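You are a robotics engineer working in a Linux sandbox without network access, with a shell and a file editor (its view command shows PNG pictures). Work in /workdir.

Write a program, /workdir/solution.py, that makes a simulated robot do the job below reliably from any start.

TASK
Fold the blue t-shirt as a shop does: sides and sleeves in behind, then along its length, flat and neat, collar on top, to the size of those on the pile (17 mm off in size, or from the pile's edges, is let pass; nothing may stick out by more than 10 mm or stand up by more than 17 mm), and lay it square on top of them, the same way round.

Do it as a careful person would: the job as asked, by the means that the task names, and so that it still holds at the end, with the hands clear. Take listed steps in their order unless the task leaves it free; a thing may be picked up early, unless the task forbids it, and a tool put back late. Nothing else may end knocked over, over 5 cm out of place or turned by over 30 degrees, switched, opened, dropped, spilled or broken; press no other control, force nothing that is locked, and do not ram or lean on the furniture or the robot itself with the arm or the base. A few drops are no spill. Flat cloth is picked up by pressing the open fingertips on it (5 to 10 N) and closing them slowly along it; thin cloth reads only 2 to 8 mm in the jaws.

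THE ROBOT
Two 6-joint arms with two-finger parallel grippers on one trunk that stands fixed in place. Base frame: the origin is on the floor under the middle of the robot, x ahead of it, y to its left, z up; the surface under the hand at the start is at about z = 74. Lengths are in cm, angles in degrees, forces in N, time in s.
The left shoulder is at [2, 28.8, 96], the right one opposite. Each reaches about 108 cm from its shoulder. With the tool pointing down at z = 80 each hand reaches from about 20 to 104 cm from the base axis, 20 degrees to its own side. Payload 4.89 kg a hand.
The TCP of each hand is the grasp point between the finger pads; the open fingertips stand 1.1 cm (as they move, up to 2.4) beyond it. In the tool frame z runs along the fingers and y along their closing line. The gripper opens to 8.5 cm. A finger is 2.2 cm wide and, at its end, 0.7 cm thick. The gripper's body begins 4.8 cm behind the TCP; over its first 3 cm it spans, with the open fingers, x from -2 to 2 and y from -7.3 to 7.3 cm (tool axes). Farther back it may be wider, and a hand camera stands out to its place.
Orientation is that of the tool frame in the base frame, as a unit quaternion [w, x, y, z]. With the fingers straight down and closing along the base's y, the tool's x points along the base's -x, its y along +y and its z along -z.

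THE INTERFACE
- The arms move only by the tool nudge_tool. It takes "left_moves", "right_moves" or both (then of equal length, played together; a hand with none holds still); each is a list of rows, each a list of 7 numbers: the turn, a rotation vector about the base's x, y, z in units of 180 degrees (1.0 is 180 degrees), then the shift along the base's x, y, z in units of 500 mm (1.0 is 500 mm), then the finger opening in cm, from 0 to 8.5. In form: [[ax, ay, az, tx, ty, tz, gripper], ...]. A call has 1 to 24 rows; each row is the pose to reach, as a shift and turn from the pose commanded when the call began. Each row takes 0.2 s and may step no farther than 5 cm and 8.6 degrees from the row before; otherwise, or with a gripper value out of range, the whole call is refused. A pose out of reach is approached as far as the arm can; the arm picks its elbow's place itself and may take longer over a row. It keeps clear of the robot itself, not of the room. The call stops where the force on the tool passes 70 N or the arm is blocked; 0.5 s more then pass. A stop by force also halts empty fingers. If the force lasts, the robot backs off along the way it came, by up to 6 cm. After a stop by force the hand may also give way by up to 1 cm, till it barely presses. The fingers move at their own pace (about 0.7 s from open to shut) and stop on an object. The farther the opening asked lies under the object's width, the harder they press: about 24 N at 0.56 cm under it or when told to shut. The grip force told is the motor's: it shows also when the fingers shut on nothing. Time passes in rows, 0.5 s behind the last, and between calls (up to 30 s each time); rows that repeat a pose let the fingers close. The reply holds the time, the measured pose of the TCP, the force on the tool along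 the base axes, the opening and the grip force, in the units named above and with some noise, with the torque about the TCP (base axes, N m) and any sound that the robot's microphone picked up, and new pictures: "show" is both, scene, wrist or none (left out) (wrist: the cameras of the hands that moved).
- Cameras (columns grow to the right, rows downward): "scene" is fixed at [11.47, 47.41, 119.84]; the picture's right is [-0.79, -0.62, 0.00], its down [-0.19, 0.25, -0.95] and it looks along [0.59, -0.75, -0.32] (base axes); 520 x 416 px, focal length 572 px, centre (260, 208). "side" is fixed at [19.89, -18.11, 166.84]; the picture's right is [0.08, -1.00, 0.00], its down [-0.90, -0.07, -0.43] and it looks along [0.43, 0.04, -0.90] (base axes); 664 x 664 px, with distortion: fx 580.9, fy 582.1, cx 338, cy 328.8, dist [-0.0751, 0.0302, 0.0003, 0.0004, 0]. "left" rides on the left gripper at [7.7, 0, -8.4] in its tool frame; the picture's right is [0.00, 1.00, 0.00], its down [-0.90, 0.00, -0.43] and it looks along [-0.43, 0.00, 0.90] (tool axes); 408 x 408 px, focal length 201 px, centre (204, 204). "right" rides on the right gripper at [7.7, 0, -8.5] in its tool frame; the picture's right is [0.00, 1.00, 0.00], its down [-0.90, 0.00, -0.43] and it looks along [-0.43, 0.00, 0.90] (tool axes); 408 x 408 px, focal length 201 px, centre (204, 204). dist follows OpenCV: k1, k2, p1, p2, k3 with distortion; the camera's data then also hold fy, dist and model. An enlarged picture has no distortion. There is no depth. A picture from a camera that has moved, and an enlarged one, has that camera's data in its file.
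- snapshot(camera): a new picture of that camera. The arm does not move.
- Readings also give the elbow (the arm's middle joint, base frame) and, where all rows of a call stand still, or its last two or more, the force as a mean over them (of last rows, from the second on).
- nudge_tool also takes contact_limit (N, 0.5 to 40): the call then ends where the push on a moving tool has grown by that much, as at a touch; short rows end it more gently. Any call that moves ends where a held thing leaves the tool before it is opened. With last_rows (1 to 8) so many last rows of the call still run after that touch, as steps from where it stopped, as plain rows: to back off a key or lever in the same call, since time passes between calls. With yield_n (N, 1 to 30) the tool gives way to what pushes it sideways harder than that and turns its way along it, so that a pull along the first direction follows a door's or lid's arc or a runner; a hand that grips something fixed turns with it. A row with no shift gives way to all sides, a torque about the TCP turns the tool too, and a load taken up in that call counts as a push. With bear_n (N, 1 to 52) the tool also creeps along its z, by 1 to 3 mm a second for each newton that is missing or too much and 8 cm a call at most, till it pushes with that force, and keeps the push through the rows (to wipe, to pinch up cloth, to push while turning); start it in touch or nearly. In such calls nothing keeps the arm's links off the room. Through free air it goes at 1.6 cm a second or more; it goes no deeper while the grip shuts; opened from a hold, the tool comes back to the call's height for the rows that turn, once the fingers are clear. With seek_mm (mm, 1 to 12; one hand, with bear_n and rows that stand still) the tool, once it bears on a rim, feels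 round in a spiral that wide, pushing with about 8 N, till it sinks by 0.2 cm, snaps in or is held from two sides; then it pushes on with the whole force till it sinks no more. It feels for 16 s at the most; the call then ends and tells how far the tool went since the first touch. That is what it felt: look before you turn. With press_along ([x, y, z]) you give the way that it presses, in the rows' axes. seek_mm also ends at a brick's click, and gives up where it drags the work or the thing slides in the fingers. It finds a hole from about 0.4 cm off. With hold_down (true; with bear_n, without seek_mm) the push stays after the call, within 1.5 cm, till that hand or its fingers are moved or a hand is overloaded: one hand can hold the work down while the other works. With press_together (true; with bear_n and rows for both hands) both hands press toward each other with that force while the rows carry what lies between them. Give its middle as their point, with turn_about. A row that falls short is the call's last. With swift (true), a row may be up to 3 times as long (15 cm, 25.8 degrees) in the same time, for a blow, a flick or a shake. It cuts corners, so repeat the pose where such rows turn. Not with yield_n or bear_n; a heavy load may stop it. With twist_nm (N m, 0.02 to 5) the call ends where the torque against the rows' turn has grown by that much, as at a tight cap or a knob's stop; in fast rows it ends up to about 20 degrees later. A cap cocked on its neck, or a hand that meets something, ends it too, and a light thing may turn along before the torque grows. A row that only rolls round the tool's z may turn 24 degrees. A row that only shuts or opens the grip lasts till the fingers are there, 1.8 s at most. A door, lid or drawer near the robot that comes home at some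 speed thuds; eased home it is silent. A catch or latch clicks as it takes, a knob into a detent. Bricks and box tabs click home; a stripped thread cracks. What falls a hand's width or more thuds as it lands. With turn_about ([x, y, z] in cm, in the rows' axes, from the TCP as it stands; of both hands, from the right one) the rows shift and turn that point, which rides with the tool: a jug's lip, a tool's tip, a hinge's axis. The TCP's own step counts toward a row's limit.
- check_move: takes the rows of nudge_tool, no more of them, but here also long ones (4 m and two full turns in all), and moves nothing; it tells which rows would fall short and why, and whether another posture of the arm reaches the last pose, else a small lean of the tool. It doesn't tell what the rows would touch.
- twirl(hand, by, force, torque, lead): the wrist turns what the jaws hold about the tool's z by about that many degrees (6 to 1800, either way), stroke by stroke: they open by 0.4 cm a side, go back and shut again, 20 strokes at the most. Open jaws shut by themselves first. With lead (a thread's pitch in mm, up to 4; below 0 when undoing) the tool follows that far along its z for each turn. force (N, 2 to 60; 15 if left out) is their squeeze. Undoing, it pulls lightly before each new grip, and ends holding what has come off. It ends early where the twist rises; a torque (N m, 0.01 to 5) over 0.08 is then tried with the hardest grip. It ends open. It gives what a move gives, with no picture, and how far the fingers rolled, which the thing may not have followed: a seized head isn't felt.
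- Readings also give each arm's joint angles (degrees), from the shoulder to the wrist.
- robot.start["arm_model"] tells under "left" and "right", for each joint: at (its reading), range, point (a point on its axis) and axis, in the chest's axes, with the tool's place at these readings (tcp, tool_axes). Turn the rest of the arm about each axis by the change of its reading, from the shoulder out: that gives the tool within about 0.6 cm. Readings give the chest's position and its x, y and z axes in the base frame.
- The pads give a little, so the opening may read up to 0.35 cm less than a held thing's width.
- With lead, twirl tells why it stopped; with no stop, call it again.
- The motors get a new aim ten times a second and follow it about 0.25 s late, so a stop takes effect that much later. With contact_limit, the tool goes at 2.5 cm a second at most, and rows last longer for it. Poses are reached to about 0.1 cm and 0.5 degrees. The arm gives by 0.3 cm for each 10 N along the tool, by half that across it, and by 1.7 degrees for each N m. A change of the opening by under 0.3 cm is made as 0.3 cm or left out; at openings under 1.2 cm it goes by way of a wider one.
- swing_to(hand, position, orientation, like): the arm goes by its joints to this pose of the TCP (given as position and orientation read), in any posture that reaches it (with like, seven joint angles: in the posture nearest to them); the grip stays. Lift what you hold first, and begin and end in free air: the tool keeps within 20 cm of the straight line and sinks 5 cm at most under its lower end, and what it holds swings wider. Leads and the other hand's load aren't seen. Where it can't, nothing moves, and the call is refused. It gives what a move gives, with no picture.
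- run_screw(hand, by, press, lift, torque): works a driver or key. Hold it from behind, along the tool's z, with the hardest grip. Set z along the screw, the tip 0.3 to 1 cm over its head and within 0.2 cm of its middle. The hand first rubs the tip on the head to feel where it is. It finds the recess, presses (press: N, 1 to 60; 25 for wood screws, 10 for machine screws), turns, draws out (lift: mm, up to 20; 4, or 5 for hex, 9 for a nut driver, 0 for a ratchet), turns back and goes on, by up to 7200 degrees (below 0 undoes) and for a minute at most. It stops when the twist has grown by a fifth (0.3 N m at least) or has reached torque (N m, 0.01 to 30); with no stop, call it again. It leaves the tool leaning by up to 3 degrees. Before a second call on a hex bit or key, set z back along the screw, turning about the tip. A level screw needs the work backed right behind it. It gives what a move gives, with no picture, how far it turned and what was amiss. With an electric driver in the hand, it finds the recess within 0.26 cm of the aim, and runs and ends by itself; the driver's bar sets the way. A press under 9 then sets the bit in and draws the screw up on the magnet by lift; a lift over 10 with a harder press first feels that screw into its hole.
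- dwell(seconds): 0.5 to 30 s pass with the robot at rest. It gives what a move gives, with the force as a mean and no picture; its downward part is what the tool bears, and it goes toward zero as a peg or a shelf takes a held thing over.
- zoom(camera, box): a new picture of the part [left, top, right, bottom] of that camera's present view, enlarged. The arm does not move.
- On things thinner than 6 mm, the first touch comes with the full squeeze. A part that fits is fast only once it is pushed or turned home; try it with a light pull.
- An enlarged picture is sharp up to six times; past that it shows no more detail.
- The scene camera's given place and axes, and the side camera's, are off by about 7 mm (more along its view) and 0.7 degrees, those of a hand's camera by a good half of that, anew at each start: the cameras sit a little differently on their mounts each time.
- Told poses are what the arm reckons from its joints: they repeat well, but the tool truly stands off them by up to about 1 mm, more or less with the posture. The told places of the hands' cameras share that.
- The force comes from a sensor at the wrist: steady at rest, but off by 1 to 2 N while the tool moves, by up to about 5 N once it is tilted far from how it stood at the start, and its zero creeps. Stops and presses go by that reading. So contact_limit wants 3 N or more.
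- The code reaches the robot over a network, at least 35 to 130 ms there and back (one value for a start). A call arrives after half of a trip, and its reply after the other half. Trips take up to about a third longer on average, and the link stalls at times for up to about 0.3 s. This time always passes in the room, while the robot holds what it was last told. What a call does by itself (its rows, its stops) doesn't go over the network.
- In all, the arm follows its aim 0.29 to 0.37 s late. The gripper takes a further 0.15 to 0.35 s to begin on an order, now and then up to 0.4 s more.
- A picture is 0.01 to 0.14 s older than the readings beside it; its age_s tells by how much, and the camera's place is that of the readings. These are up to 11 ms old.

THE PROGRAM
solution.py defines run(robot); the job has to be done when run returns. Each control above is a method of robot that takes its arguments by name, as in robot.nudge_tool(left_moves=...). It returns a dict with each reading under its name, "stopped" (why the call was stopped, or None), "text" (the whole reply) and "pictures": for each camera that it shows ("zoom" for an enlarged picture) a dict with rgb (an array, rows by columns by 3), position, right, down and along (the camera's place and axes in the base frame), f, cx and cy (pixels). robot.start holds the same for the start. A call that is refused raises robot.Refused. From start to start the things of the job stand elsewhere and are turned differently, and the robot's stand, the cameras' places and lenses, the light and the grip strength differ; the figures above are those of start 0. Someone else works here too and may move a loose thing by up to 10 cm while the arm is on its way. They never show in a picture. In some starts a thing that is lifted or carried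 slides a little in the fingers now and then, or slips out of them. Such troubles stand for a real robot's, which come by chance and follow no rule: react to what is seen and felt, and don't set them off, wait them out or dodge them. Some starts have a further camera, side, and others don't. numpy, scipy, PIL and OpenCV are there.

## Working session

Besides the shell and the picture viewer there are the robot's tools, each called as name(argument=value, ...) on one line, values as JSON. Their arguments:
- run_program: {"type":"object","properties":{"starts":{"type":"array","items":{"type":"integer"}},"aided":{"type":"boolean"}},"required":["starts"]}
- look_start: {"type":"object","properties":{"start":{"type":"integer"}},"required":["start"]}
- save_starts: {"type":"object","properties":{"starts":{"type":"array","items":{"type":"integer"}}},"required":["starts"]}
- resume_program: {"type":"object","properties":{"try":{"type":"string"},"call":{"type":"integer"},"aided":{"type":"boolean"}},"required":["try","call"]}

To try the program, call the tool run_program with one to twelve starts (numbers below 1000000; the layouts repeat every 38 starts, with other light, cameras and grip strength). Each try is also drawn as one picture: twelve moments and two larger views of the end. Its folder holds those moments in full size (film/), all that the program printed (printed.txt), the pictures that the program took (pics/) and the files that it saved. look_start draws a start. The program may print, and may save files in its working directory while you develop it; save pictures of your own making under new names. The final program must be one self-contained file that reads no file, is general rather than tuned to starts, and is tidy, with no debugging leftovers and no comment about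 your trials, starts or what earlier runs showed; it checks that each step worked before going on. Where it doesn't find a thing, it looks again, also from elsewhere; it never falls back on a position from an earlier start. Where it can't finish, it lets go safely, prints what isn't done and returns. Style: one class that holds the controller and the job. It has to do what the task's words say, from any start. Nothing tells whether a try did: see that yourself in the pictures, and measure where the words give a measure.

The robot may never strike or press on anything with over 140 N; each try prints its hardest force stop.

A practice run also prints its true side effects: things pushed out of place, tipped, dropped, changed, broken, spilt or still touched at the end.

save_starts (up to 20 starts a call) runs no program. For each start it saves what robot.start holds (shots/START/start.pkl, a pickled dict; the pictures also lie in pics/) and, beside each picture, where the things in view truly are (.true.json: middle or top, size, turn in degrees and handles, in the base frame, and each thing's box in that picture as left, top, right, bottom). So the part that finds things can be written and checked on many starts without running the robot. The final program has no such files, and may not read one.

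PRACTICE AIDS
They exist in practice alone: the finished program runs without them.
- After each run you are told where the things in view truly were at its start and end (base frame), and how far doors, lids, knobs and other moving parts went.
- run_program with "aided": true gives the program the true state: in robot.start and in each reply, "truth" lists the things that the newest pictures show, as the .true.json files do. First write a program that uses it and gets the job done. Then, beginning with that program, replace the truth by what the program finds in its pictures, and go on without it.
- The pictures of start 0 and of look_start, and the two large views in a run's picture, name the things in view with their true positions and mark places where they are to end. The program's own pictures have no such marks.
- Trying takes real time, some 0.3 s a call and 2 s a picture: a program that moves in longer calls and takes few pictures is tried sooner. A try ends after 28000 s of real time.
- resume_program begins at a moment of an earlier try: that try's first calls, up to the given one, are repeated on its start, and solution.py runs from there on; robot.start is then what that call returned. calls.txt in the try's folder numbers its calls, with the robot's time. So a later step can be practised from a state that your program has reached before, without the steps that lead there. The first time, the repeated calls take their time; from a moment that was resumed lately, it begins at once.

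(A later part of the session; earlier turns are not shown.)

```bash
cd /workdir && wc -l src/*.py && cat src/10_head.py src/20_control.py
```

```text
  148 src/10_head.py
  259 src/20_control.py
  187 src/30_eyes.py
  242 src/40_spread.py
  230 src/50_fold.py
 1066 total
"""Spread the blue t-shirt, fold it as a shop does and lay it on the pile.

Lengths are in cm and angles in degrees, in the base frame.  A hand's state is
the place of its shut fingertips, its yaw, its lean and its opening.
"""
import itertools
import math

import cv2
import numpy as np
from scipy.optimize import least_squares
from scipy.spatial import cKDTree, distance
from scipy.spatial.transform import Rotation

HANDS = ("left", "right")
OUTWARD = {"left": 1, "right": -1}
FINGERS_DOWN = Rotation.from_quat([0, 1, 0, 0])

# The arm.
FINGERTIP = 2.45        # shut fingertips beyond the TCP
HAND_LENGTH = 24.2      # wrist centre to TCP
WRIST_LINK = 10.0       # end of the forearm to the wrist centre
WRIST_OFFSET = 13.4     # wrist centre beside the plane of the arm
UPPER_ARM = 42.5
FOREARM = 39.2
ARM_LENGTH = 80.9       # shoulder to the end of the forearm, elbow all but straight
ARM_FOLDED = 20.0       # the same with the arm drawn in as far as it can be
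ARMS_APART = 3.2        # least gap between the arms
ROOM = 39.0             # from this far ahead of the shoulders on, both wrists have room beside each other
MOST_LEAN = 68.0
ROW_TURN = 8.0
OPEN = 8.5
CLOTH_IN_JAWS = (0.1, 1.6)      # shut jaws that read between these hold cloth

# The flat shirt, in its own frame: u from the hem toward the collar, v from the middle line.
LENGTH = 43.5
HALF_WIDTH = 15.2
ARMPIT = 25.7
SHOULDER_LINE = [(39, 12), (40.5, 9.5), (43.5, 4.5), (42.7, 0)]
FLAT_AREA = 1385
FOLD_MARGINS = (1.1, 1.15)   # the side folds lie this far inside the pile's width, at the sleeve and at the hem
SHOULDER_GRIP = 13.5    # v of the places by which it is hung

PILE_EDGE = 0.9         # the pile's outline lies this far under its top
PILE_RIM = (1.0, 0.7)   # the pile's shaded rim, which its outline leaves out


def heading(degrees):
    return np.array([math.cos(math.radians(degrees)), math.sin(math.radians(degrees))])


def bearing(vector):
    return math.degrees(math.atan2(vector[1], vector[0]))


def wrap(degrees):
    return (degrees + 180) % 360 - 180


def unit(vector):
    return np.asarray(vector, float) / np.linalg.norm(vector)


def axes(degrees):
    """Rows: the direction with this bearing and the direction to its left."""
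    return np.array([heading(degrees), heading(degrees + 90)])


def along_line(corners, spacing):
    """Evenly spaced points on the line through these corners."""
    corners = np.asarray(corners, float)
    run = np.r_[0, np.cumsum(np.linalg.norm(np.diff(corners, axis=0), axis=1))]
    at = np.linspace(0, run[-1], int(run[-1] / spacing) + 2)
    return np.column_stack([np.interp(at, run, column) for column in corners.T])


def closed(outline, spacing=0.2):
    """Evenly spaced points all round an outline."""
    return along_line(np.r_[outline, outline[:1]], spacing)


def both(**change):
    """A step that makes the same change to both hands."""
    return {hand: change for hand in HANDS}


def pointing(lean):
    """The direction of fingers that lean from straight down toward this vector, by its length."""
    angle = math.radians(np.linalg.norm(lean))
    return np.r_[math.sin(angle) * heading(bearing(lean)), -math.cos(angle)]


def orientation(yaw, lean):
    """Fingers down, turned by yaw, then pointed toward the lean vector by its length."""
    tilt = Rotation.from_rotvec([lean[1], -lean[0], 0], degrees=True)
    return tilt * Rotation.from_euler("z", yaw, degrees=True) * FINGERS_DOWN


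def to_plane(picture, pixels, z):
    """Where the rays through these pixels meet the level z."""
    pixels = np.asarray(pixels, float) + 0.5
    rays = (np.outer(pixels[:, 0] - picture["cx"], picture["right"])
            + np.outer(pixels[:, 1] - picture["cy"], picture["down"])
            + picture["f"] * np.asarray(picture["along"]))
    eye = np.asarray(picture["position"], float)
    return eye[:2] + rays[:, :2] * ((z - eye[2]) / np.minimum(rays[:, 2:], -1.0))


def to_pixels(picture, points):
    """Where these points in space lie in the picture."""
    rays = np.asarray(points, float) - picture["position"]
    depth = np.maximum(rays @ picture["along"], 1e-3)
    return np.stack([picture["cx"] + picture["f"] * (rays @ picture["right"]) / depth,
                     picture["cy"] + picture["f"] * (rays @ picture["down"]) / depth], -1) - 0.5


def area(outline):
    return cv2.contourArea(outline.astype(np.float32))


def centroid(outline):
    moments = cv2.moments(outline.astype(np.float32))
    return np.array([moments["m10"], moments["m01"]]) / moments["m00"]


def depth_inside(outline, point):
    return cv2.pointPolygonTest(outline.astype(np.float32), (float(point[0]), float(point[1])), True)


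def inside_edge(outline, place, inward, depth):
    """The point this deep inside the edge that lies outward of a place."""
    u, v = ((outline - place) @ axes(bearing(inward)).T).T
    return place + (u[np.argmin(1000 * np.maximum(abs(v), 0.6) + u)] + depth) * inward


def box_outline(box):
    """The outline of a box, which is given as its middle, its bearing, its length and its width."""
    middle, way, *size = box
    return closed(middle + np.array([(1, 1), (-1, 1), (-1, -1), (1, -1)]) * size / 2 @ axes(way), 1)


def body_pattern(sides=(1, -1)):
    """Points on the flat shirt's neck, and on its shoulder and seam at these sides."""
    top = along_line(SHOULDER_LINE, 0.8)
    half = np.r_[along_line([(6, HALF_WIDTH), (20, HALF_WIDTH)], 1), top]
    return np.concatenate([(half if side in sides else top[top[:, 1] < 7]) * (1, side) for side in (1, -1)])


class ShirtFolder:
    def __init__(self, robot):
        self.robot = robot
        self.reading = robot.start
        self.table = 74.0
        chest = np.array(robot.start["chest position"])
        self.shoulder = {h: chest + robot.start["arm_model"][h]["point"][0] for h in HANDS}
        self.state = {h: self.measured(h, robot.start[h + "_grip_width"]) for h in HANDS}
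        self.lookouts = np.array([(33.0, -62.0), (80.0, 25.0)])     # where the right hand may go to look
        self.shirt = np.array([58.0, -5.0])                         # where the shirt is thought to be
        self.frame = None                                           # the flat shirt's origin and bearing
        self.front = self.back = self.left_end = None               # the free part of the bench
        self.right_wall = -math.inf
        self.pile = self.pile_top = None                            # its box and the level of its top
        self.outline = self.face_up = None                          # the shirt as it was last seen
        self.camera_error = np.zeros(3)                             # of the right hand's camera, in tool axes

    # ------------------------------------------------------------------ arms

    def tool(self, hand):
        """The measured place and orientation of the TCP."""
        w, x, y, z = self.reading[hand + "_orientation"]
        return np.array(self.reading[hand + "_position"], float), Rotation.from_quat([x, y, z, w])

    def measured(self, hand, opening):
        """The hand's state as read: x, y, z, yaw, lean x, lean y, opening."""
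        place, turn = self.tool(hand)
        fingers = turn.apply([0, 0, 1])
        lean = math.degrees(math.acos(min(1.0, -fingers[2]))) * heading(bearing(fingers))
        yaw = (orientation(0, lean).inv() * turn).as_rotvec(degrees=True)[2]
        arm = bearing(place - self.shoulder[hand])
        return np.r_[place + FINGERTIP * fingers, arm + wrap(-yaw - arm), lean, min(opening, OPEN)]

    def wrist(self, hand, state):
        """Seen from the shoulder: the forearm's end, the wrist's first joint and its centre."""
        fingers = pointing(state[4:6])
        centre = state[:3] - (FINGERTIP + HAND_LENGTH) * fingers - self.shoulder[hand]
        aside = math.asin(min(1.0, WRIST_OFFSET / np.linalg.norm(centre[:2])))
        normal = np.r_[heading(bearing(centre) + OUTWARD[hand] * math.degrees(aside) + 90), 0]
        joint = centre - WRIST_LINK * unit(np.cross(fingers, normal))
        return joint + OUTWARD[hand] * WRIST_OFFSET * normal, joint, centre

    def reach(self, hand, state):
        return np.linalg.norm(self.wrist(hand, state)[0])

    def limb(self, hand, state):
        """Balls that fill the arm, the hand and its camera: their centres and their radii."""
        end, joint, centre = self.wrist(hand, state)
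        inward, link, fingers = unit(joint - end), unit(centre - joint), pointing(state[4:6])
        reach = min(np.linalg.norm(end), ARM_LENGTH)
        along = (reach ** 2 + UPPER_ARM ** 2 - FOREARM ** 2) / (2 * reach)
        upward = unit((0, 0, 1) - unit(end) * unit(end)[2])
        elbow = along * unit(end) + math.sqrt(max(0, UPPER_ARM ** 2 - along ** 2)) * upward
        knuckle = 3.5 + 0.2 * state[6]
        marks = orientation(state[3], state[4:6]).apply(
            [(0, knuckle, -8.5), (0, -knuckle, -8.5), (4, 0, -13), (8, 0, -11)]) + state[:3] - self.shoulder[hand]
        begins, ends, radii = zip(
            (16.3 * inward, elbow + 13.8 * inward, 5),
            (elbow + 14.7 * inward, elbow + 2.7 * inward, 5.5),
            (elbow + 0.7 * inward, end + 0.7 * inward, 3.8),
            (end - 1.3 * inward, joint - 0.7 * inward, 4),
            (joint - 2 * link, centre, 4),
            (centre - 2 * fingers, centre + 15 * fingers, 4),
            (marks[0], marks[1], 2.2),
            (marks[2], marks[3], 2.5))
        return self.shoulder[hand] + np.linspace(begins, ends, 20).reshape(-1, 3), np.tile(radii, 20)

    def gap(self, states):
        (left, left_radii), (right, right_radii) = (self.limb(h, states[h]) for h in HANDS)
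        return (distance.cdist(left, right) - left_radii[:, None] - right_radii).min()

    def outstretched(self, hand, state):
        """The lean with which the hand reaches farthest."""
        return MOST_LEAN * unit((state[:3] - self.shoulder[hand])[:2])

    def within_reach(self, hand, state):
        """The state, with the fingers pointed outward as much more as the arm needs."""
        for share in np.linspace(0, 1, 69):
            tried = self.changed(state, lean=(1 - share) * state[4:6] + share * self.outstretched(hand, state))
            if self.reach(hand, tried) < ARM_LENGTH:
                break
        return tried

    def strains(self, states):
        """By how much the arms overreach, or come too near the trunk, each other or the wall."""
        reaches = np.array([self.reach(h, states[h]) for h in HANDS])
        leans = np.array([np.linalg.norm(states[h][4:6]) for h in HANDS])
        balls, radii = self.limb("right", states["right"])
        return np.maximum(0, np.r_[reaches - ARM_LENGTH, ARM_FOLDED - reaches, (leans - MOST_LEAN) / 3,
                                   ARMS_APART - self.gap(states), self.right_wall + 2.5 - (balls[:, 1] - radii).min()])

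    def eased(self, route):
        """The route, with the hands leaning as little otherwise as will take the strains out of it."""
        eased, relief = [], np.zeros(4)
        for states in route:
            def leaning(more):
                return {h: self.changed(states[h], lean=states[h][4:6] + lean)
                        for h, lean in zip(HANDS, more.reshape(2, 2))}

            def misfit(more):
                return np.r_[more, more - relief, 100 * self.strains(leaning(more))]

            if self.strains(states).any() or np.abs(relief).max() > 0.5:
                relief = least_squares(misfit, relief, x_scale=10, ftol=1e-3, max_nfev=25).x
            eased.append(leaning(relief))
        return eased

    def yaws_for(self, places, closing, turn=0):
        """Yaws that close the fingers along this bearing, with room for the cameras and for the wrists to turn."""
        arms = np.array([bearing(places[h] - self.shoulder[h][:2]) + 12 * OUTWARD[h] for h in HANDS])

        def cost(twists):
            states = {h: np.r_[places[h], self.table, arm + twist - turn / 2, 0, 0, 0]
                      for h, arm, twist in zip(HANDS, arms, twists)}
            cameras = (self.limb(h, states[h])[0][-1] for h in HANDS)
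            return (np.abs(twists).sum() + 30 * np.maximum(0, np.abs(twists) + abs(turn) / 2 - 155).sum()
                    + 20 * max(0, 18 - math.dist(*cameras)))

        choices = (wrap(closing + np.array([-90, 90]) + turn / 2 - arm) for arm in arms)
        return dict(zip(HANDS, arms + min(itertools.product(*choices), key=cost) - turn / 2))

    # ------------------------------------------------------------ controller

    @staticmethod
    def changed(state, xy=None, z=None, by=None, yaw=None, lean=None, opening=None):
        state = state.copy()
        for part, value in ((slice(0, 2), xy), (2, z), (3, yaw), (slice(4, 6), lean), (6, opening)):
            if value is not None:
                state[part] = value
        if by is not None:
            state[:len(by)] += by
        return state

    def route(self, steps, pace=4.5):
        """Both hands' states along these steps, each of which holds changes to one hand or both."""
        states, route = self.state, []
        for step in steps:
            goals = {h: self.changed(states[h], **step.get(h, {})) for h in HANDS}
            ways = {h: goals[h] - states[h] for h in HANDS}
            count = math.ceil(max(max(np.linalg.norm(way[:3]) / pace, np.linalg.norm(way[3:6]) / ROW_TURN, 1)
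                                  for way in ways.values()))
            route += [{h: goals[h] - rest / count * ways[h] for h in HANDS} for rest in reversed(range(count))]
            states = goals
        return route

    def rows(self, route):
        """The poses and openings for both hands along a route, in steps that the robot accepts."""
        rows, last = [], {h: self.tool(h) for h in HANDS}
        for states in route:
            shifts, turns = {}, {}
            for hand in HANDS:
                state = self.within_reach(hand, states[hand])
                shifts[hand] = state[:3] - FINGERTIP * pointing(state[4:6]) - last[hand][0]
                turns[hand] = (orientation(state[3], state[4:6]) * last[hand][1].inv()).as_rotvec(degrees=True)
            parts = math.ceil(max(max(np.linalg.norm(shifts[h]) / 4.9, np.linalg.norm(turns[h]) / 8.5, 1) for h in HANDS))
            for part in np.arange(1, parts + 1) / parts:
                rows.append({h: (last[h][0] + part * shifts[h],
                                 Rotation.from_rotvec(part * turns[h], degrees=True) * last[h][1], states[h][6])
                             for h in HANDS})
            last = rows[-1]
        return rows

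    def send(self, rows, **options):
        for hand in rows[0]:
            place, turn = self.tool(hand)
            options[hand + "_moves"] = [
                [*((q * turn.inv()).as_rotvec() / np.pi).tolist(), *((p - place) / 50).tolist(), float(opening)]
                for p, q, opening in (row[hand] for row in rows)]
        self.reading = self.robot.nudge_tool(**options)

    def follow(self, route, **options):
        """Take the hands along a route; tell whether they arrived."""
        moving = [h for h in HANDS if any(np.any(states[h] != self.state[h]) for states in route)] or HANDS
        rows = [{h: row[h] for h in moving} for row in self.rows(route)]
        calls = math.ceil(len(rows) / 24)
        for call in range(calls):
            part = rows[call * len(rows) // calls:(call + 1) * len(rows) // calls]
            self.send(part, **options)
            if self.reading["stopped"] or any(np.linalg.norm(self.tool(h)[0] - part[-1][h][0]) > 1.5 for h in moving):
                self.state = self.state | {h: self.measured(h, part[-1][h][2]) for h in moving}
                return False
        self.state = route[-1]
        return True

    def move(self, steps, pace=4.5, **options):
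        return self.follow(self.route(steps, pace), **options)

    def glide(self, steps, pace=4.5, **options):
        """A move in which the hands lean as they must to keep the arms within reach and clear."""
        return self.follow(self.eased(self.route(steps, pace)), **options)

    def park(self, hand, beside):
        """The change that takes a hand out of the way of the other and of its view."""
        aside = OUTWARD[hand] * max(OUTWARD[hand] * beside[1] + 29, 5)
        return dict(xy=(min(beside[0], 50), aside), z=self.table + 32, yaw=0, lean=0)

    def travel(self, goal):
        """Take the empty hands through free air to this step, one after the other where they would meet."""
        for _ in range(3):
            up = {h: dict(z=max(self.state[h][2], self.table + 11)) for h in HANDS}
            orders = [[goal]] + [[{h: goal[h]}, goal] for h in HANDS]
            orders += [[{h: self.park(h, self.shirt)}, {other: goal[other]}, goal] for h, other in (HANDS, HANDS[::-1])]
            best, chosen = -math.inf, None
            for order in orders:
                route = self.route([up, *order])
                gaps = [self.gap({h: self.within_reach(h, states[h]) for h in HANDS}) for states in route]
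                if min(gaps) > best:
                    best, chosen = min(gaps), route
                if best > min(ARMS_APART + 3, gaps[0], gaps[-1]) - 0.3:
                    break
            if self.follow(self.eased(chosen)):
                return True
            for hand in HANDS:
                self.make_room(hand)
        return False

    def make_room(self, hand):
        """Move a hand a little, the way that frees the arms best."""
        def freedom(by):
            states = self.state | {hand: self.changed(self.state[hand], by=by)}
            return min(self.gap(states), 12) - 2 * self.strains(states).sum() + 0.2 * by[2]

        ways = [5 * unit(way) for way in itertools.product((-1, 0, 1), (-1, 0, 1), (0, 1)) if any(way)]
        self.move([{hand: dict(by=max(ways, key=freedom))}])

    def holds(self, hand):
        return self.state[hand][6] == 0 and CLOTH_IN_JAWS[0] < self.reading[hand + "_grip_width"] < CLOTH_IN_JAWS[1]

    def square_lean(self, hand, state):
        """The lean that the arm needs to reach this state with both fingertips equally low, if there is one."""
        way = heading(state[3]) * np.sign(heading(state[3]) @ (state[:2] - self.shoulder[hand][:2]))
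        leans = (angle * way for angle in range(0, 33, 2))
        return next((lean for lean in leans if self.reach(hand, self.changed(state, lean=lean)) < ARM_LENGTH), 0 * way)

    def pinch(self, places, yaws, opening=3.5, thickness=0.4):
        """Press the open fingertips on the cloth and shut them; tell whether the hands hold it."""
        above, down = {h: self.park(h, self.shirt) for h in HANDS}, {}
        for hand, place in places.items():
            lean = self.square_lean(hand, np.r_[place, self.table + thickness, yaws[hand], 0, 0, 0])
            down[hand] = dict(z=self.table + thickness + 0.02 * np.linalg.norm(lean), lean=lean)
            above[hand] = dict(xy=place, z=down[hand]["z"] + 9, yaw=yaws[hand], lean=lean, opening=opening)
        if self.travel(above) and self.glide([down]):
            self.send([{h: (*self.tool(h), gap) for h in places} for gap in (opening, opening, 0, 0, 0)], bear_n=7)
            self.state = self.state | {h: self.changed(self.state[h], z=self.measured(h, 0)[2], opening=0) for h in places}
        if all(self.holds(h) for h in places):
            return True
        self.let_go()
        return False

    def carry(self, steps, pace=4.5, **options):
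        """Take both hands through these steps; tell whether they arrived and still hold the cloth."""
        return self.glide(steps, pace, **options) and all(self.holds(h) for h in HANDS)

    def let_go(self, onward=(0, 0), opening=2.0, rise=2.0):
        """Open the fingers a little and draw them off the cloth, onward and up."""
        self.move([{h: dict(opening=min(OPEN, max(opening, self.reading[h + "_grip_width"] + 1))) for h in HANDS}])
        self.glide([both(by=(*onward, rise)), both(by=(*np.multiply(onward, 0.3), 5 - rise)),
                    both(by=(0, 0, 4), lean=0)], 3)
```

```bash
cd /workdir && cat src/30_eyes.py
```

```text
    # ------------------------------------------------------------------ eyes

    @staticmethod
    def colours(picture):
        return cv2.GaussianBlur(picture["rgb"].astype(np.float32), (0, 0), 0.8) + 2

    @staticmethod
    def blobs(mask):
        """Outlines, in pixels, of the sizeable patches of a mask."""
        mask = cv2.morphologyEx(mask.astype(np.uint8), cv2.MORPH_OPEN, np.ones((2, 2), np.uint8), anchor=(0, 0))
        outlines, _ = cv2.findContours(mask, cv2.RETR_EXTERNAL, cv2.CHAIN_APPROX_NONE)
        return [o[:, 0].astype(float) + 1 for o in outlines if cv2.contourArea(o) > 400]

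    @staticmethod
    def in_full_view(pixels):
        """Is this outline clear of the picture's border and of the open fingers?"""
        across, down = np.abs(pixels[:, 0] - 204), pixels[:, 1]
        return across.max() < 200 and down.min() > 3 and down.max() < 320 and not np.any((across > 62) & (down > 224))

    def shirt_in(self, picture):
        """The pixel outline of the largest patch of blue cloth, or None."""
        red, green, blue = np.moveaxis(self.colours(picture), -1, 0)
        found = self.blobs((blue > 1.2 * red + 3) & (blue > 1.15 * green))
        found = [o for o in found if 200 < area(to_plane(picture, o, self.table)) < 2500]
        return max(found, key=area, default=None)

    def shows_print(self, picture, pixels):
        """Does the print on the shirt's front show inside this outline?"""
        inside = cv2.fillPoly(np.zeros(picture["rgb"].shape[:2], np.uint8), [pixels.astype(np.int32)], 1)
        inside = cv2.erode(inside, np.ones((7, 7), np.uint8)) > 0
        red, green, blue = self.colours(picture)[inside].T
        return np.count_nonzero((red > 0.85 * blue) & (red > 2 * np.median(red)) & (blue > 0.8 * red)) > 12

    def sample(self, picture, places, z):
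        """The colours at these places on the level z, NaN where the picture doesn't show them."""
        at = to_pixels(picture, np.concatenate([places, np.full((*places.shape[:2], 1), z)], -1)).astype(np.float32)
        seen = cv2.remap(self.colours(picture), at[..., 0], at[..., 1], cv2.INTER_LINEAR)
        across, down = np.abs(at[..., 0] - 204), at[..., 1]
        seen[(across > 202) | (down < 1) | (down > 330) | ((across > 62) & (down > 222))] = np.nan
        return seen

    def top_view(self, picture, xs, ys):
        """Hue of the bench on a grid: log(blue / red) and log(green / red), NaN where unseen."""
        seen = self.sample(picture, np.stack(np.meshgrid(xs, ys, indexing="ij"), -1), self.table)
        hue = np.log(seen[..., :0:-1] / seen[..., :1])
        hue[seen[..., 0] > 250] = -0.55, -0.25
        return hue

    @staticmethod
    def end_of_wood(places, hue):
        """The first of these places at which the wood's warm hue gives way to a greyer one."""
        seen = np.count_nonzero(np.isfinite(hue), axis=1) > 5
        level = np.nanmedian(hue[seen], axis=1)
        steps = np.array([np.median(level[i:i + 4]) - np.median(level[i - 7:i - 1]) for i in range(7, len(level) - 2)])
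        if len(steps) == 0 or steps.max() < 0.1:
            return None
        return places[seen][8 + np.argmax(steps > min(0.2, 0.7 * steps.max()))]

    def bench_in(self, picture, heap):
        """The bench's front edge, its back wall and the nearest thing left of the heap."""
        middle = centroid(heap)
        xs, ys = middle[0] + np.arange(-55, 55, 0.5), middle[1] + np.arange(-16, 55, 0.5)
        hue = self.top_view(picture, xs, ys)
        hue[cv2.dilate((hue[..., 0] > 0.3).astype(np.uint8), np.ones((7, 7), np.uint8)) > 0] = np.nan
        strip = hue[:, ys < middle[1] + 20, 0]
        nearer, farther = xs < middle[0], xs > middle[0] + 12
        front = self.end_of_wood(xs[nearer][::-1], strip[nearer][::-1])
        back = self.end_of_wood(xs[farther], strip[farther])
        if front is None or back is None or back - front < 55:
            return None
        beside = ys > heap[:, 1].max() + 3
        hue = hue[(xs > front + 2) & (xs < back - 6)][:, beside]
        foreign = (np.abs(hue - np.nanmedian(hue, axis=(0, 1))) > 0.3).any(axis=-1)
        taken = (np.count_nonzero(foreign, axis=0) > 3) | np.isnan(hue[..., 0]).all(axis=0)
        return front, back, ys[beside][np.argmax(taken) if taken.any() else -1]

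    def pile_in(self, picture):
        """The pixel outline of the pile's top shirt, which is of a much deeper yellow than the wood."""
        red, green, blue = np.moveaxis(self.colours(picture), -1, 0)
        yellow = cv2.medianBlur(np.log(green / blue) - 1.5 * np.log(red / green), 3)
        warm = (red > 1.3 * blue) & (red > 30) & (red > 0.9 * green)
        if np.count_nonzero(warm) < 2000:
            return None
        wood = np.percentile(yellow[warm], 35)
        deep = warm & (yellow > wood + 0.22)
        if not deep.any():
            return None
        for pixels in self.blobs(warm & (yellow > 0.58 * wood + 0.42 * np.median(yellow[deep]))):
            outline = to_plane(picture, pixels, self.table + 3)
            size = cv2.minAreaRect(outline.astype(np.float32))[1]
            if 12 < min(size) and max(size) < 32 and area(outline) > 0.8 * np.prod(size):
                return pixels
        return None

    @staticmethod
    def rectangle(outline, toward=0):
        """Middle, bearing (the one nearer to toward), length and width of a folded shirt's outline."""
        points = closed(outline)

        def extent(degrees):
            return np.diff(np.percentile(points @ axes(degrees).T, [4, 96], axis=0), axis=0)

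        way = min(np.arange(0, 90, 0.5), key=lambda degrees: extent(degrees).prod())
        way += 90 * np.argmax(extent(way))
        way = toward + wrap(2 * (way - toward)) / 2
        low, high = np.percentile(points @ axes(way).T, [1, 99], axis=0)
        return (low + high) / 2 @ axes(way), way, *(high - low)

    def collar_bearing(self, picture, box, z):
        """Toward which end of a folded shirt the collar lies: its seams show as lines across the middle."""
        middle, way, length, _ = box
        lines = []
        for end in (way, way + 180):
            local = np.stack(np.meshgrid(length / 2 - np.arange(1.5, 8, 0.15), np.arange(-2, 2, 0.2)), -1)
            profile = np.log(self.sample(picture, middle + local @ axes(end), z)[..., 0]).mean(axis=0)
            lines.append(np.abs(profile[8:] - 2 * profile[4:-4] + profile[:-8]).mean())
        return wrap(way + 180 * np.argmax(lines))

    @staticmethod
    def fit(pattern, outline, origin, way):
        """Shift and turn a pattern of points onto an outline; gives origin, bearing and the share that lies on it."""
        points = closed(outline)
        tree = cKDTree(points)
        for slack in np.linspace(4, 1, 25):
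            gaps, nearest = tree.query(origin + pattern @ axes(way))
            weights = 1 / (1 + (gaps / slack) ** 2) ** 2
            mean = [np.average(p, axis=0, weights=weights) for p in (pattern, points[nearest])]
            spread = (weights * (pattern - mean[0]).T) @ (points[nearest] - mean[1])
            way = math.degrees(math.atan2(spread[0, 1] - spread[1, 0], np.trace(spread)))
            origin = mean[1] - mean[0] @ axes(way)
        return origin, way, np.mean(1 / (1 + (gaps / 1.5) ** 4))

    @staticmethod
    def end_in(outline, toward):
        """The corners of the wide, straight end that lies about this way, or None."""
        ends = []
        for way in toward + np.arange(-45, 46, 3):
            u, v = (outline @ axes(way).T).T
            order = np.argsort(-u)
            wide = np.maximum.accumulate(v[order]) - np.minimum.accumulate(v[order]) > 1.6 * HALF_WIDTH
            if wide.any():
                level = u[order][np.argmax(wide)]
                cap = outline[u > level - 1]
                ends.append((u.max() - level, [cap[np.argmax(cap @ heading(way + side))] for side in (-60, 60)]))
        depth, corners = min(ends, key=lambda end: end[0], default=(np.inf, None))
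        return corners if depth < 9 and math.dist(*corners) < 2.4 * HALF_WIDTH else None

    def look(self, target, height, yaw=0):
        """A picture from above this place, by the right hand, which leans where it cannot get right above it."""
        best = target + (7.7 - 0.14 * (height + 11)) * heading(yaw)
        nearer = unit(self.shoulder["right"][:2] - best)
        for back_off in range(0, 40, 2):
            place = np.clip(best + back_off * nearer, *self.lookouts)
            above = dict(xy=place, z=self.table + height, yaw=yaw, opening=OPEN,
                         lean=np.degrees(np.arctan((best - place) / height)))
            if self.reach("right", self.changed(self.state["right"], **above)) < ARM_LENGTH:
                break
        self.travel({"right": above, "left": self.park("left", target)})
        picture = self.robot.snapshot(camera="right")["pictures"]["right"]
        return self.corrected(picture | {"turn": self.tool("right")[1]}, self.camera_error)

    @staticmethod
    def corrected(picture, error):
        return picture | {"position": picture["position"] - picture["turn"].apply(error)}

    def find(self, detect, guess, name, height):
        """Look for a thing until it is in full view; gives the picture and its outline in pixels."""
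        for aside in ((0, 0), (0, -25), (0, 22), (-15, -10), (12, -10)):
            target = guess + aside
            for rise in (0, 3, 8, 13):
                picture = self.look(target, height + rise)
                pixels = detect(picture)
                if pixels is None:
                    break
                if self.in_full_view(pixels):
                    return picture, pixels
                outline = to_plane(picture, pixels, self.table)
                target = (outline.min(axis=0) + outline.max(axis=0)) / 2
        raise RuntimeError(f"the {name} was not found")

    def see_shirt(self, height=41, level=0.5):
        """Note the outline of the shirt, which lies at this level above the bench, and whether its front shows."""
        picture, pixels = self.find(self.shirt_in, self.shirt, "blue t-shirt", height)
        self.outline = closed(to_plane(picture, pixels, self.table + level))
        self.shirt = (self.outline.min(axis=0) + self.outline.max(axis=0)) / 2
        self.face_up = self.shows_print(picture, pixels)
```

```bash
cd /workdir && cat src/40_spread.py
```

```text
    # ---------------------------------------------------------------- survey

    def survey(self):
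        """Find the shirt, the pile and the free part of the bench."""
        for hand in HANDS:
            pixels = self.shirt_in(self.robot.start["pictures"][hand])
            if pixels is not None:
                self.shirt = centroid(to_plane(self.robot.start["pictures"][hand], pixels, self.table))
                break
        self.move([both(z=self.table + 34)])
        self.see_shirt()
        for aside in ((-14, 5), (-20, 8), (-9, 0)):
            bench = self.bench_in(self.look(self.shirt + aside, 43), self.outline)
            if bench:
                self.front, self.back, self.left_end = bench
                break
        else:
            raise RuntimeError("the bench's edges were not found")
        self.lookouts[1, 0] = self.back - 20
        picture, pixels = self.find(self.pile_in, np.array([self.front + 27, self.left_end - 66]), "pile", 38)
        self.pile = self.rectangle(to_plane(picture, pixels, self.table + 3))
        self.right_wall = self.wall_in(picture, self.pile[0])
        self.lookouts[0, 1] = self.right_wall + 21
        self.pile_top = self.touch(self.pile[0])
        self.check_camera()
        self.see_pile()

    def wall_in(self, picture, beside):
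        """The y of the wall to the right of the pile, which lies at this place."""
        xs, ys = beside[0] + np.arange(-22, 22, 0.5), beside[1] - np.arange(0, 50, 0.5)
        hue = self.top_view(picture, xs, ys)[..., 0].T
        hue[:, (xs < self.front + 1) | (xs > self.back - 1)] = np.nan
        hue[np.hypot(*np.meshgrid(xs - beside[0], ys - beside[1])) < 16] = np.nan
        return self.end_of_wood(ys, hue) or beside[1] - 18

    def touch(self, place):
        """The height at which the shut fingers of the right hand come to bear lightly on what lies at this place."""
        self.glide([{"right": dict(xy=place, z=self.table + 7, lean=0, opening=0)}])
        free = self.reading["right_contact_force"][2]
        for _ in range(6):
            self.send([{"right": (*self.tool("right"), 0)}] * 16, bear_n=6)
            if abs(self.reading["right_contact_force"][2] - free) > 3.5:
                break
        self.state = self.state | {"right": self.measured("right", 0)}
        return self.state["right"][2] + 0.6

    def check_camera(self):
        """See the pile from several sides, and note the error in the camera's place that makes the views agree."""
        def disagreement(error):
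            middles = np.array([centroid(to_plane(self.corrected(picture, error), pixels, self.pile_top - PILE_EDGE))
                                for picture, pixels in views])
            return np.r_[(middles - middles.mean(axis=0)).ravel(), 0.12 * error]

        for _ in range(2):
            views = []
            for yaw, aside in ((-90, 12), (0, -12), (0, 12), (90, 12)):
                picture = self.look(self.pile[0] + aside * heading(yaw + 90), 29, yaw)
                pixels = self.pile_in(picture)
                if pixels is not None and self.in_full_view(pixels):
                    views.append((picture, pixels))
            if len(views) > 2:
                found = least_squares(disagreement, np.zeros(3))
                if np.abs(found.fun).max() < 0.7:
                    self.camera_error = found.x
                    return
            self.see_pile()

    def see_pile(self):
        """Measure the pile's box; its bearing is that of the collar."""
        picture, pixels = self.find(self.pile_in, self.pile[0], "pile", 27)
        outline = to_plane(picture, pixels, self.pile_top - PILE_EDGE)
        collar = self.collar_bearing(picture, self.rectangle(outline), self.pile_top)
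        middle, way, *size = self.rectangle(outline, collar)
        self.pile = middle, way, *np.add(size, PILE_RIM)

    def free_strip(self):
        """The stretch of bench, in y, between the pile and the things on the left."""
        return box_outline(self.pile)[:, 1].max(), self.left_end

    # ------------------------------------------------------------- spreading

    @staticmethod
    def pair(middle, line, span):
        """Places for the two hands; the line runs from the right hand to the left."""
        return {h: middle + OUTWARD[h] * span / 2 * heading(line) for h in HANDS}

    def lay_track(self, way):
        """Where the hands' middle begins and ends a lay along this bearing."""
        right, left = self.free_strip()
        if way == 0:
            y = min(max(0, right + 28), left - 24)
            return np.array([max(21.5, self.front - 8), y]), np.array([min(86, self.back - 15.5), y])
        ends = np.clip(np.clip(0, right + 24, left - 26) + np.array([-21, 21]), right + 5, left - 7)
        return [np.array([self.front + 24, y]) for y in (ends if way == 90 else ends[::-1])]

    def lean_needed(self, line, way, span):
        """How far the hands would have to lean for such a lay."""
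        return max(np.linalg.norm(self.within_reach(h, np.r_[place, self.table + z, 0, 0, 0, 0])[4:6])
                   for middle, z in zip(self.lay_track(way), (LENGTH, 1))
                   for h, place in self.pair(middle, line, span).items())

    def relay(self, grips, length, turn):
        """Hang the shirt from two places and lay it out again; gives the bearing of the lay, or None.

        If the arms can turn the hanging shirt by the given angle, it is laid away from the robot.
        Otherwise it is laid sideways, from where it can be taken up either way round.
        """
        first, span = bearing(grips[0] - grips[1]), np.linalg.norm(grips[0] - grips[1])
        sideways = abs(turn) > 112
        if abs(wrap(first + (0 if sideways else turn) - 90)) > 90:
            grips, first = grips[::-1], first + 180
        first = 90 + wrap(first - 90)
        line, way = 90, 0
        if sideways:
            line, way = min(((a, b) for a in (0, 180) for b in (90, -90)),
                            key=lambda c: max(25, self.lean_needed(*c, span + 4)) + abs(c[0] - first) / 20)
        places = dict(zip(HANDS, grips))
        yaws = self.yaws_for(places, first + 90, line - first)
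        if not self.pinch(places, yaws):
            return None

        def step(at, height, now=line, **more):
            return {h: dict(xy=place, z=self.table + height, yaw=yaws[h] + now - first, **more)
                    for h, place in self.pair(at, now, span).items()}

        middle = (grips[0] + grips[1]) / 2
        above = (middle + self.shirt) / 2
        held = self.carry([step(middle, 6, first), step(above, 24, first)])
        if held:
            span = min(span + 7, 33)
            self.carry([step(above, 24, first)], 0.45, contact_limit=3)
            span = np.linalg.norm((self.state["left"] - self.state["right"])[:2]) - 1.2
            held = all(self.holds(h) for h in HANDS)
        begin, end = self.lay_track(way)
        ahead = heading(way)
        landed = begin + min(np.linalg.norm(end - begin) - 9, 36) * ahead
        hang = [step(above, length, first)]
        hang += [step(above + share * (begin - above), length + 3, first + share * (line - first),
                      lean=-20 * share * ahead * (way == 0)) for share in (0.25, 0.5, 0.75, 1, 1, 1)]
        lay = [step(begin + ahead, length - 1), step(landed, 6.5, lean=0), step(end, 1.3)]
        held = held and self.carry(hang) and self.carry(lay, 4)
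        self.shirt = end - 21 * ahead
        if not held:
            self.put_down()
            return None
        self.let_go(2 * ahead)
        return way

    def put_down(self):
        """Lower whatever is still held onto the middle of the free bench, and let go."""
        holding = [h for h in HANDS if self.holds(h)]
        if holding:
            self.shirt = np.array([self.front + 25, np.mean(self.free_strip())])
            shift = self.shirt - np.mean([self.state[h][:2] for h in holding], axis=0)
            idle = {h: self.park(h, self.shirt) for h in HANDS if h not in holding}
            drag = np.clip(max(self.state[h][2] for h in holding) - self.table - 10, 0, 34)
            self.glide([idle, {h: dict(by=shift - (drag / 2, 0), lean=0) for h in holding},
                        {h: dict(by=(drag, 0), z=self.table + 4) for h in holding}])
        self.let_go()

    def take_off_pile(self, tries):
        """Lift the shirt off the pile with the right hand and lay it on the bench."""
        middle, way, _, _ = self.pile
        spots = [middle + np.array([u, v]) @ axes(way) for u in (8, 4, 0, -4, -8) for v in (6, 0, -6)]
        spots = [spot for spot in spots if depth_inside(self.outline, spot) > 2]
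        grip, level = self.inset(self.outline, self.outline[np.argmax(self.outline[:, 1])], 2.5), self.table
        if spots:
            grip, level = spots[tries % len(spots)], self.pile_top
        if self.pinch({"right": grip}, {"right": way}, thickness=level - self.table + 0.8):
            self.glide([{"right": dict(by=(0, 0, 8))}, {"right": dict(xy=self.shirt, z=self.pile_top + LENGTH)}])
            self.put_down()

    @staticmethod
    def inset(outline, point, depth):
        """The place this deep inside the outline, beside its nearest point."""
        edge = outline[np.argmin(np.linalg.norm(outline - point, axis=1))]
        tried = [edge + depth * heading(degrees) for degrees in range(0, 360, 10)]
        return max(tried, key=lambda place: depth_inside(outline, place))

    def local(self, points):
        return (points - self.frame[0]) @ axes(self.frame[1]).T

    def placed(self, u, v):
        return self.frame[0] + np.array([u, v]) @ axes(self.frame[1])

    def lies_open(self, outline):
        """Is the shirt open enough to tell its ends apart?  Notes its frame if so."""
        if area(outline) < 0.8 * FLAT_AREA:
            return False
        pattern = np.r_[body_pattern(), along_line([(0.7, -14), (0.7, 14)], 1.5)]
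        fits = [self.fit(pattern, outline, centroid(outline) - 23 * heading(way), way) for way in range(0, 360, 30)]
        self.frame = self.fit(body_pattern(), outline, *max(fits, key=lambda found: found[2])[:2])[:2]
        return True

    def shortfall(self, outline):
        """By how much the open shirt's hem, body or sleeves fall short of the flat shirt's."""
        u, v = self.local(outline).T
        hem = max(abs(inside_edge(np.c_[u, v], (0, at), heading(0), 0)[0]) for at in (-12, 0, 12))
        body = min(np.ptp(v[abs(u - at) < 1]) for at in (6, 12, 20))
        sleeve = min(v[u > 22].max(), -v[u > 22].min())
        return max(hem - 1.5, 2 * (2 * HALF_WIDTH - body), (22 - sleeve) / 3, (FLAT_AREA - area(outline)) / 70)

    def spread(self):
        """Hang and lay the shirt until it lies flat, face down and collar toward the robot; tell whether it does.

        The end that trails in a lay comes to lie flattest, so the next hang is from that end.
        """
        trailing = None
        for passes in range(12):
            self.see_shirt()
            if max(depth_inside(box_outline(self.pile), point) for point in self.outline[::20]) > 2.5 \
                    or depth_inside(self.outline, self.pile[0]) > 0:
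                self.take_off_pile(passes)
                trailing = None
                continue
            outline, face_up = self.outline, self.face_up
            by_shoulders = False
            if self.lies_open(outline):
                collar = self.frame[1]
                if not face_up and abs(wrap(collar - 180)) < 12 and self.shortfall(outline) < 0.2 + 0.3 * passes:
                    return True
                by_shoulders = trailing is not None and abs(wrap(collar - trailing)) < 90
                trailing = collar + 180
            corners = None if trailing is None or area(outline) < 0.5 * FLAT_AREA else self.end_in(outline, trailing)
            if by_shoulders:
                inward = -heading(collar)
                grips = [inside_edge(outline, self.placed(38, v), inward, 1.4) for v in (-SHOULDER_GRIP, SHOULDER_GRIP)]
                way = self.relay(grips, 40, wrap(180 * face_up - bearing(inward)))
            elif corners:
                across = unit(corners[1] - corners[0])
                inward = heading(bearing(across) + 90)
                grips = [inside_edge(outline, place, inward, 1.3)
                         for place in (corners[0] + 1.6 * across, corners[1] - 1.6 * across)]
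                way = self.relay(grips, 42, wrap(180 * (not face_up) - bearing(inward)))
            else:
                hull = cv2.convexHull(outline.astype(np.float32))[:, 0]
                gaps = distance.cdist(hull, hull)
                tips = hull[list(np.unravel_index(np.argmax(gaps * (gaps < 32)), gaps.shape))]
                way = self.relay([self.inset(outline, tip, 2.2) for tip in tips], 38, 180)
            trailing = None if way is None else way + 180
        return False
```

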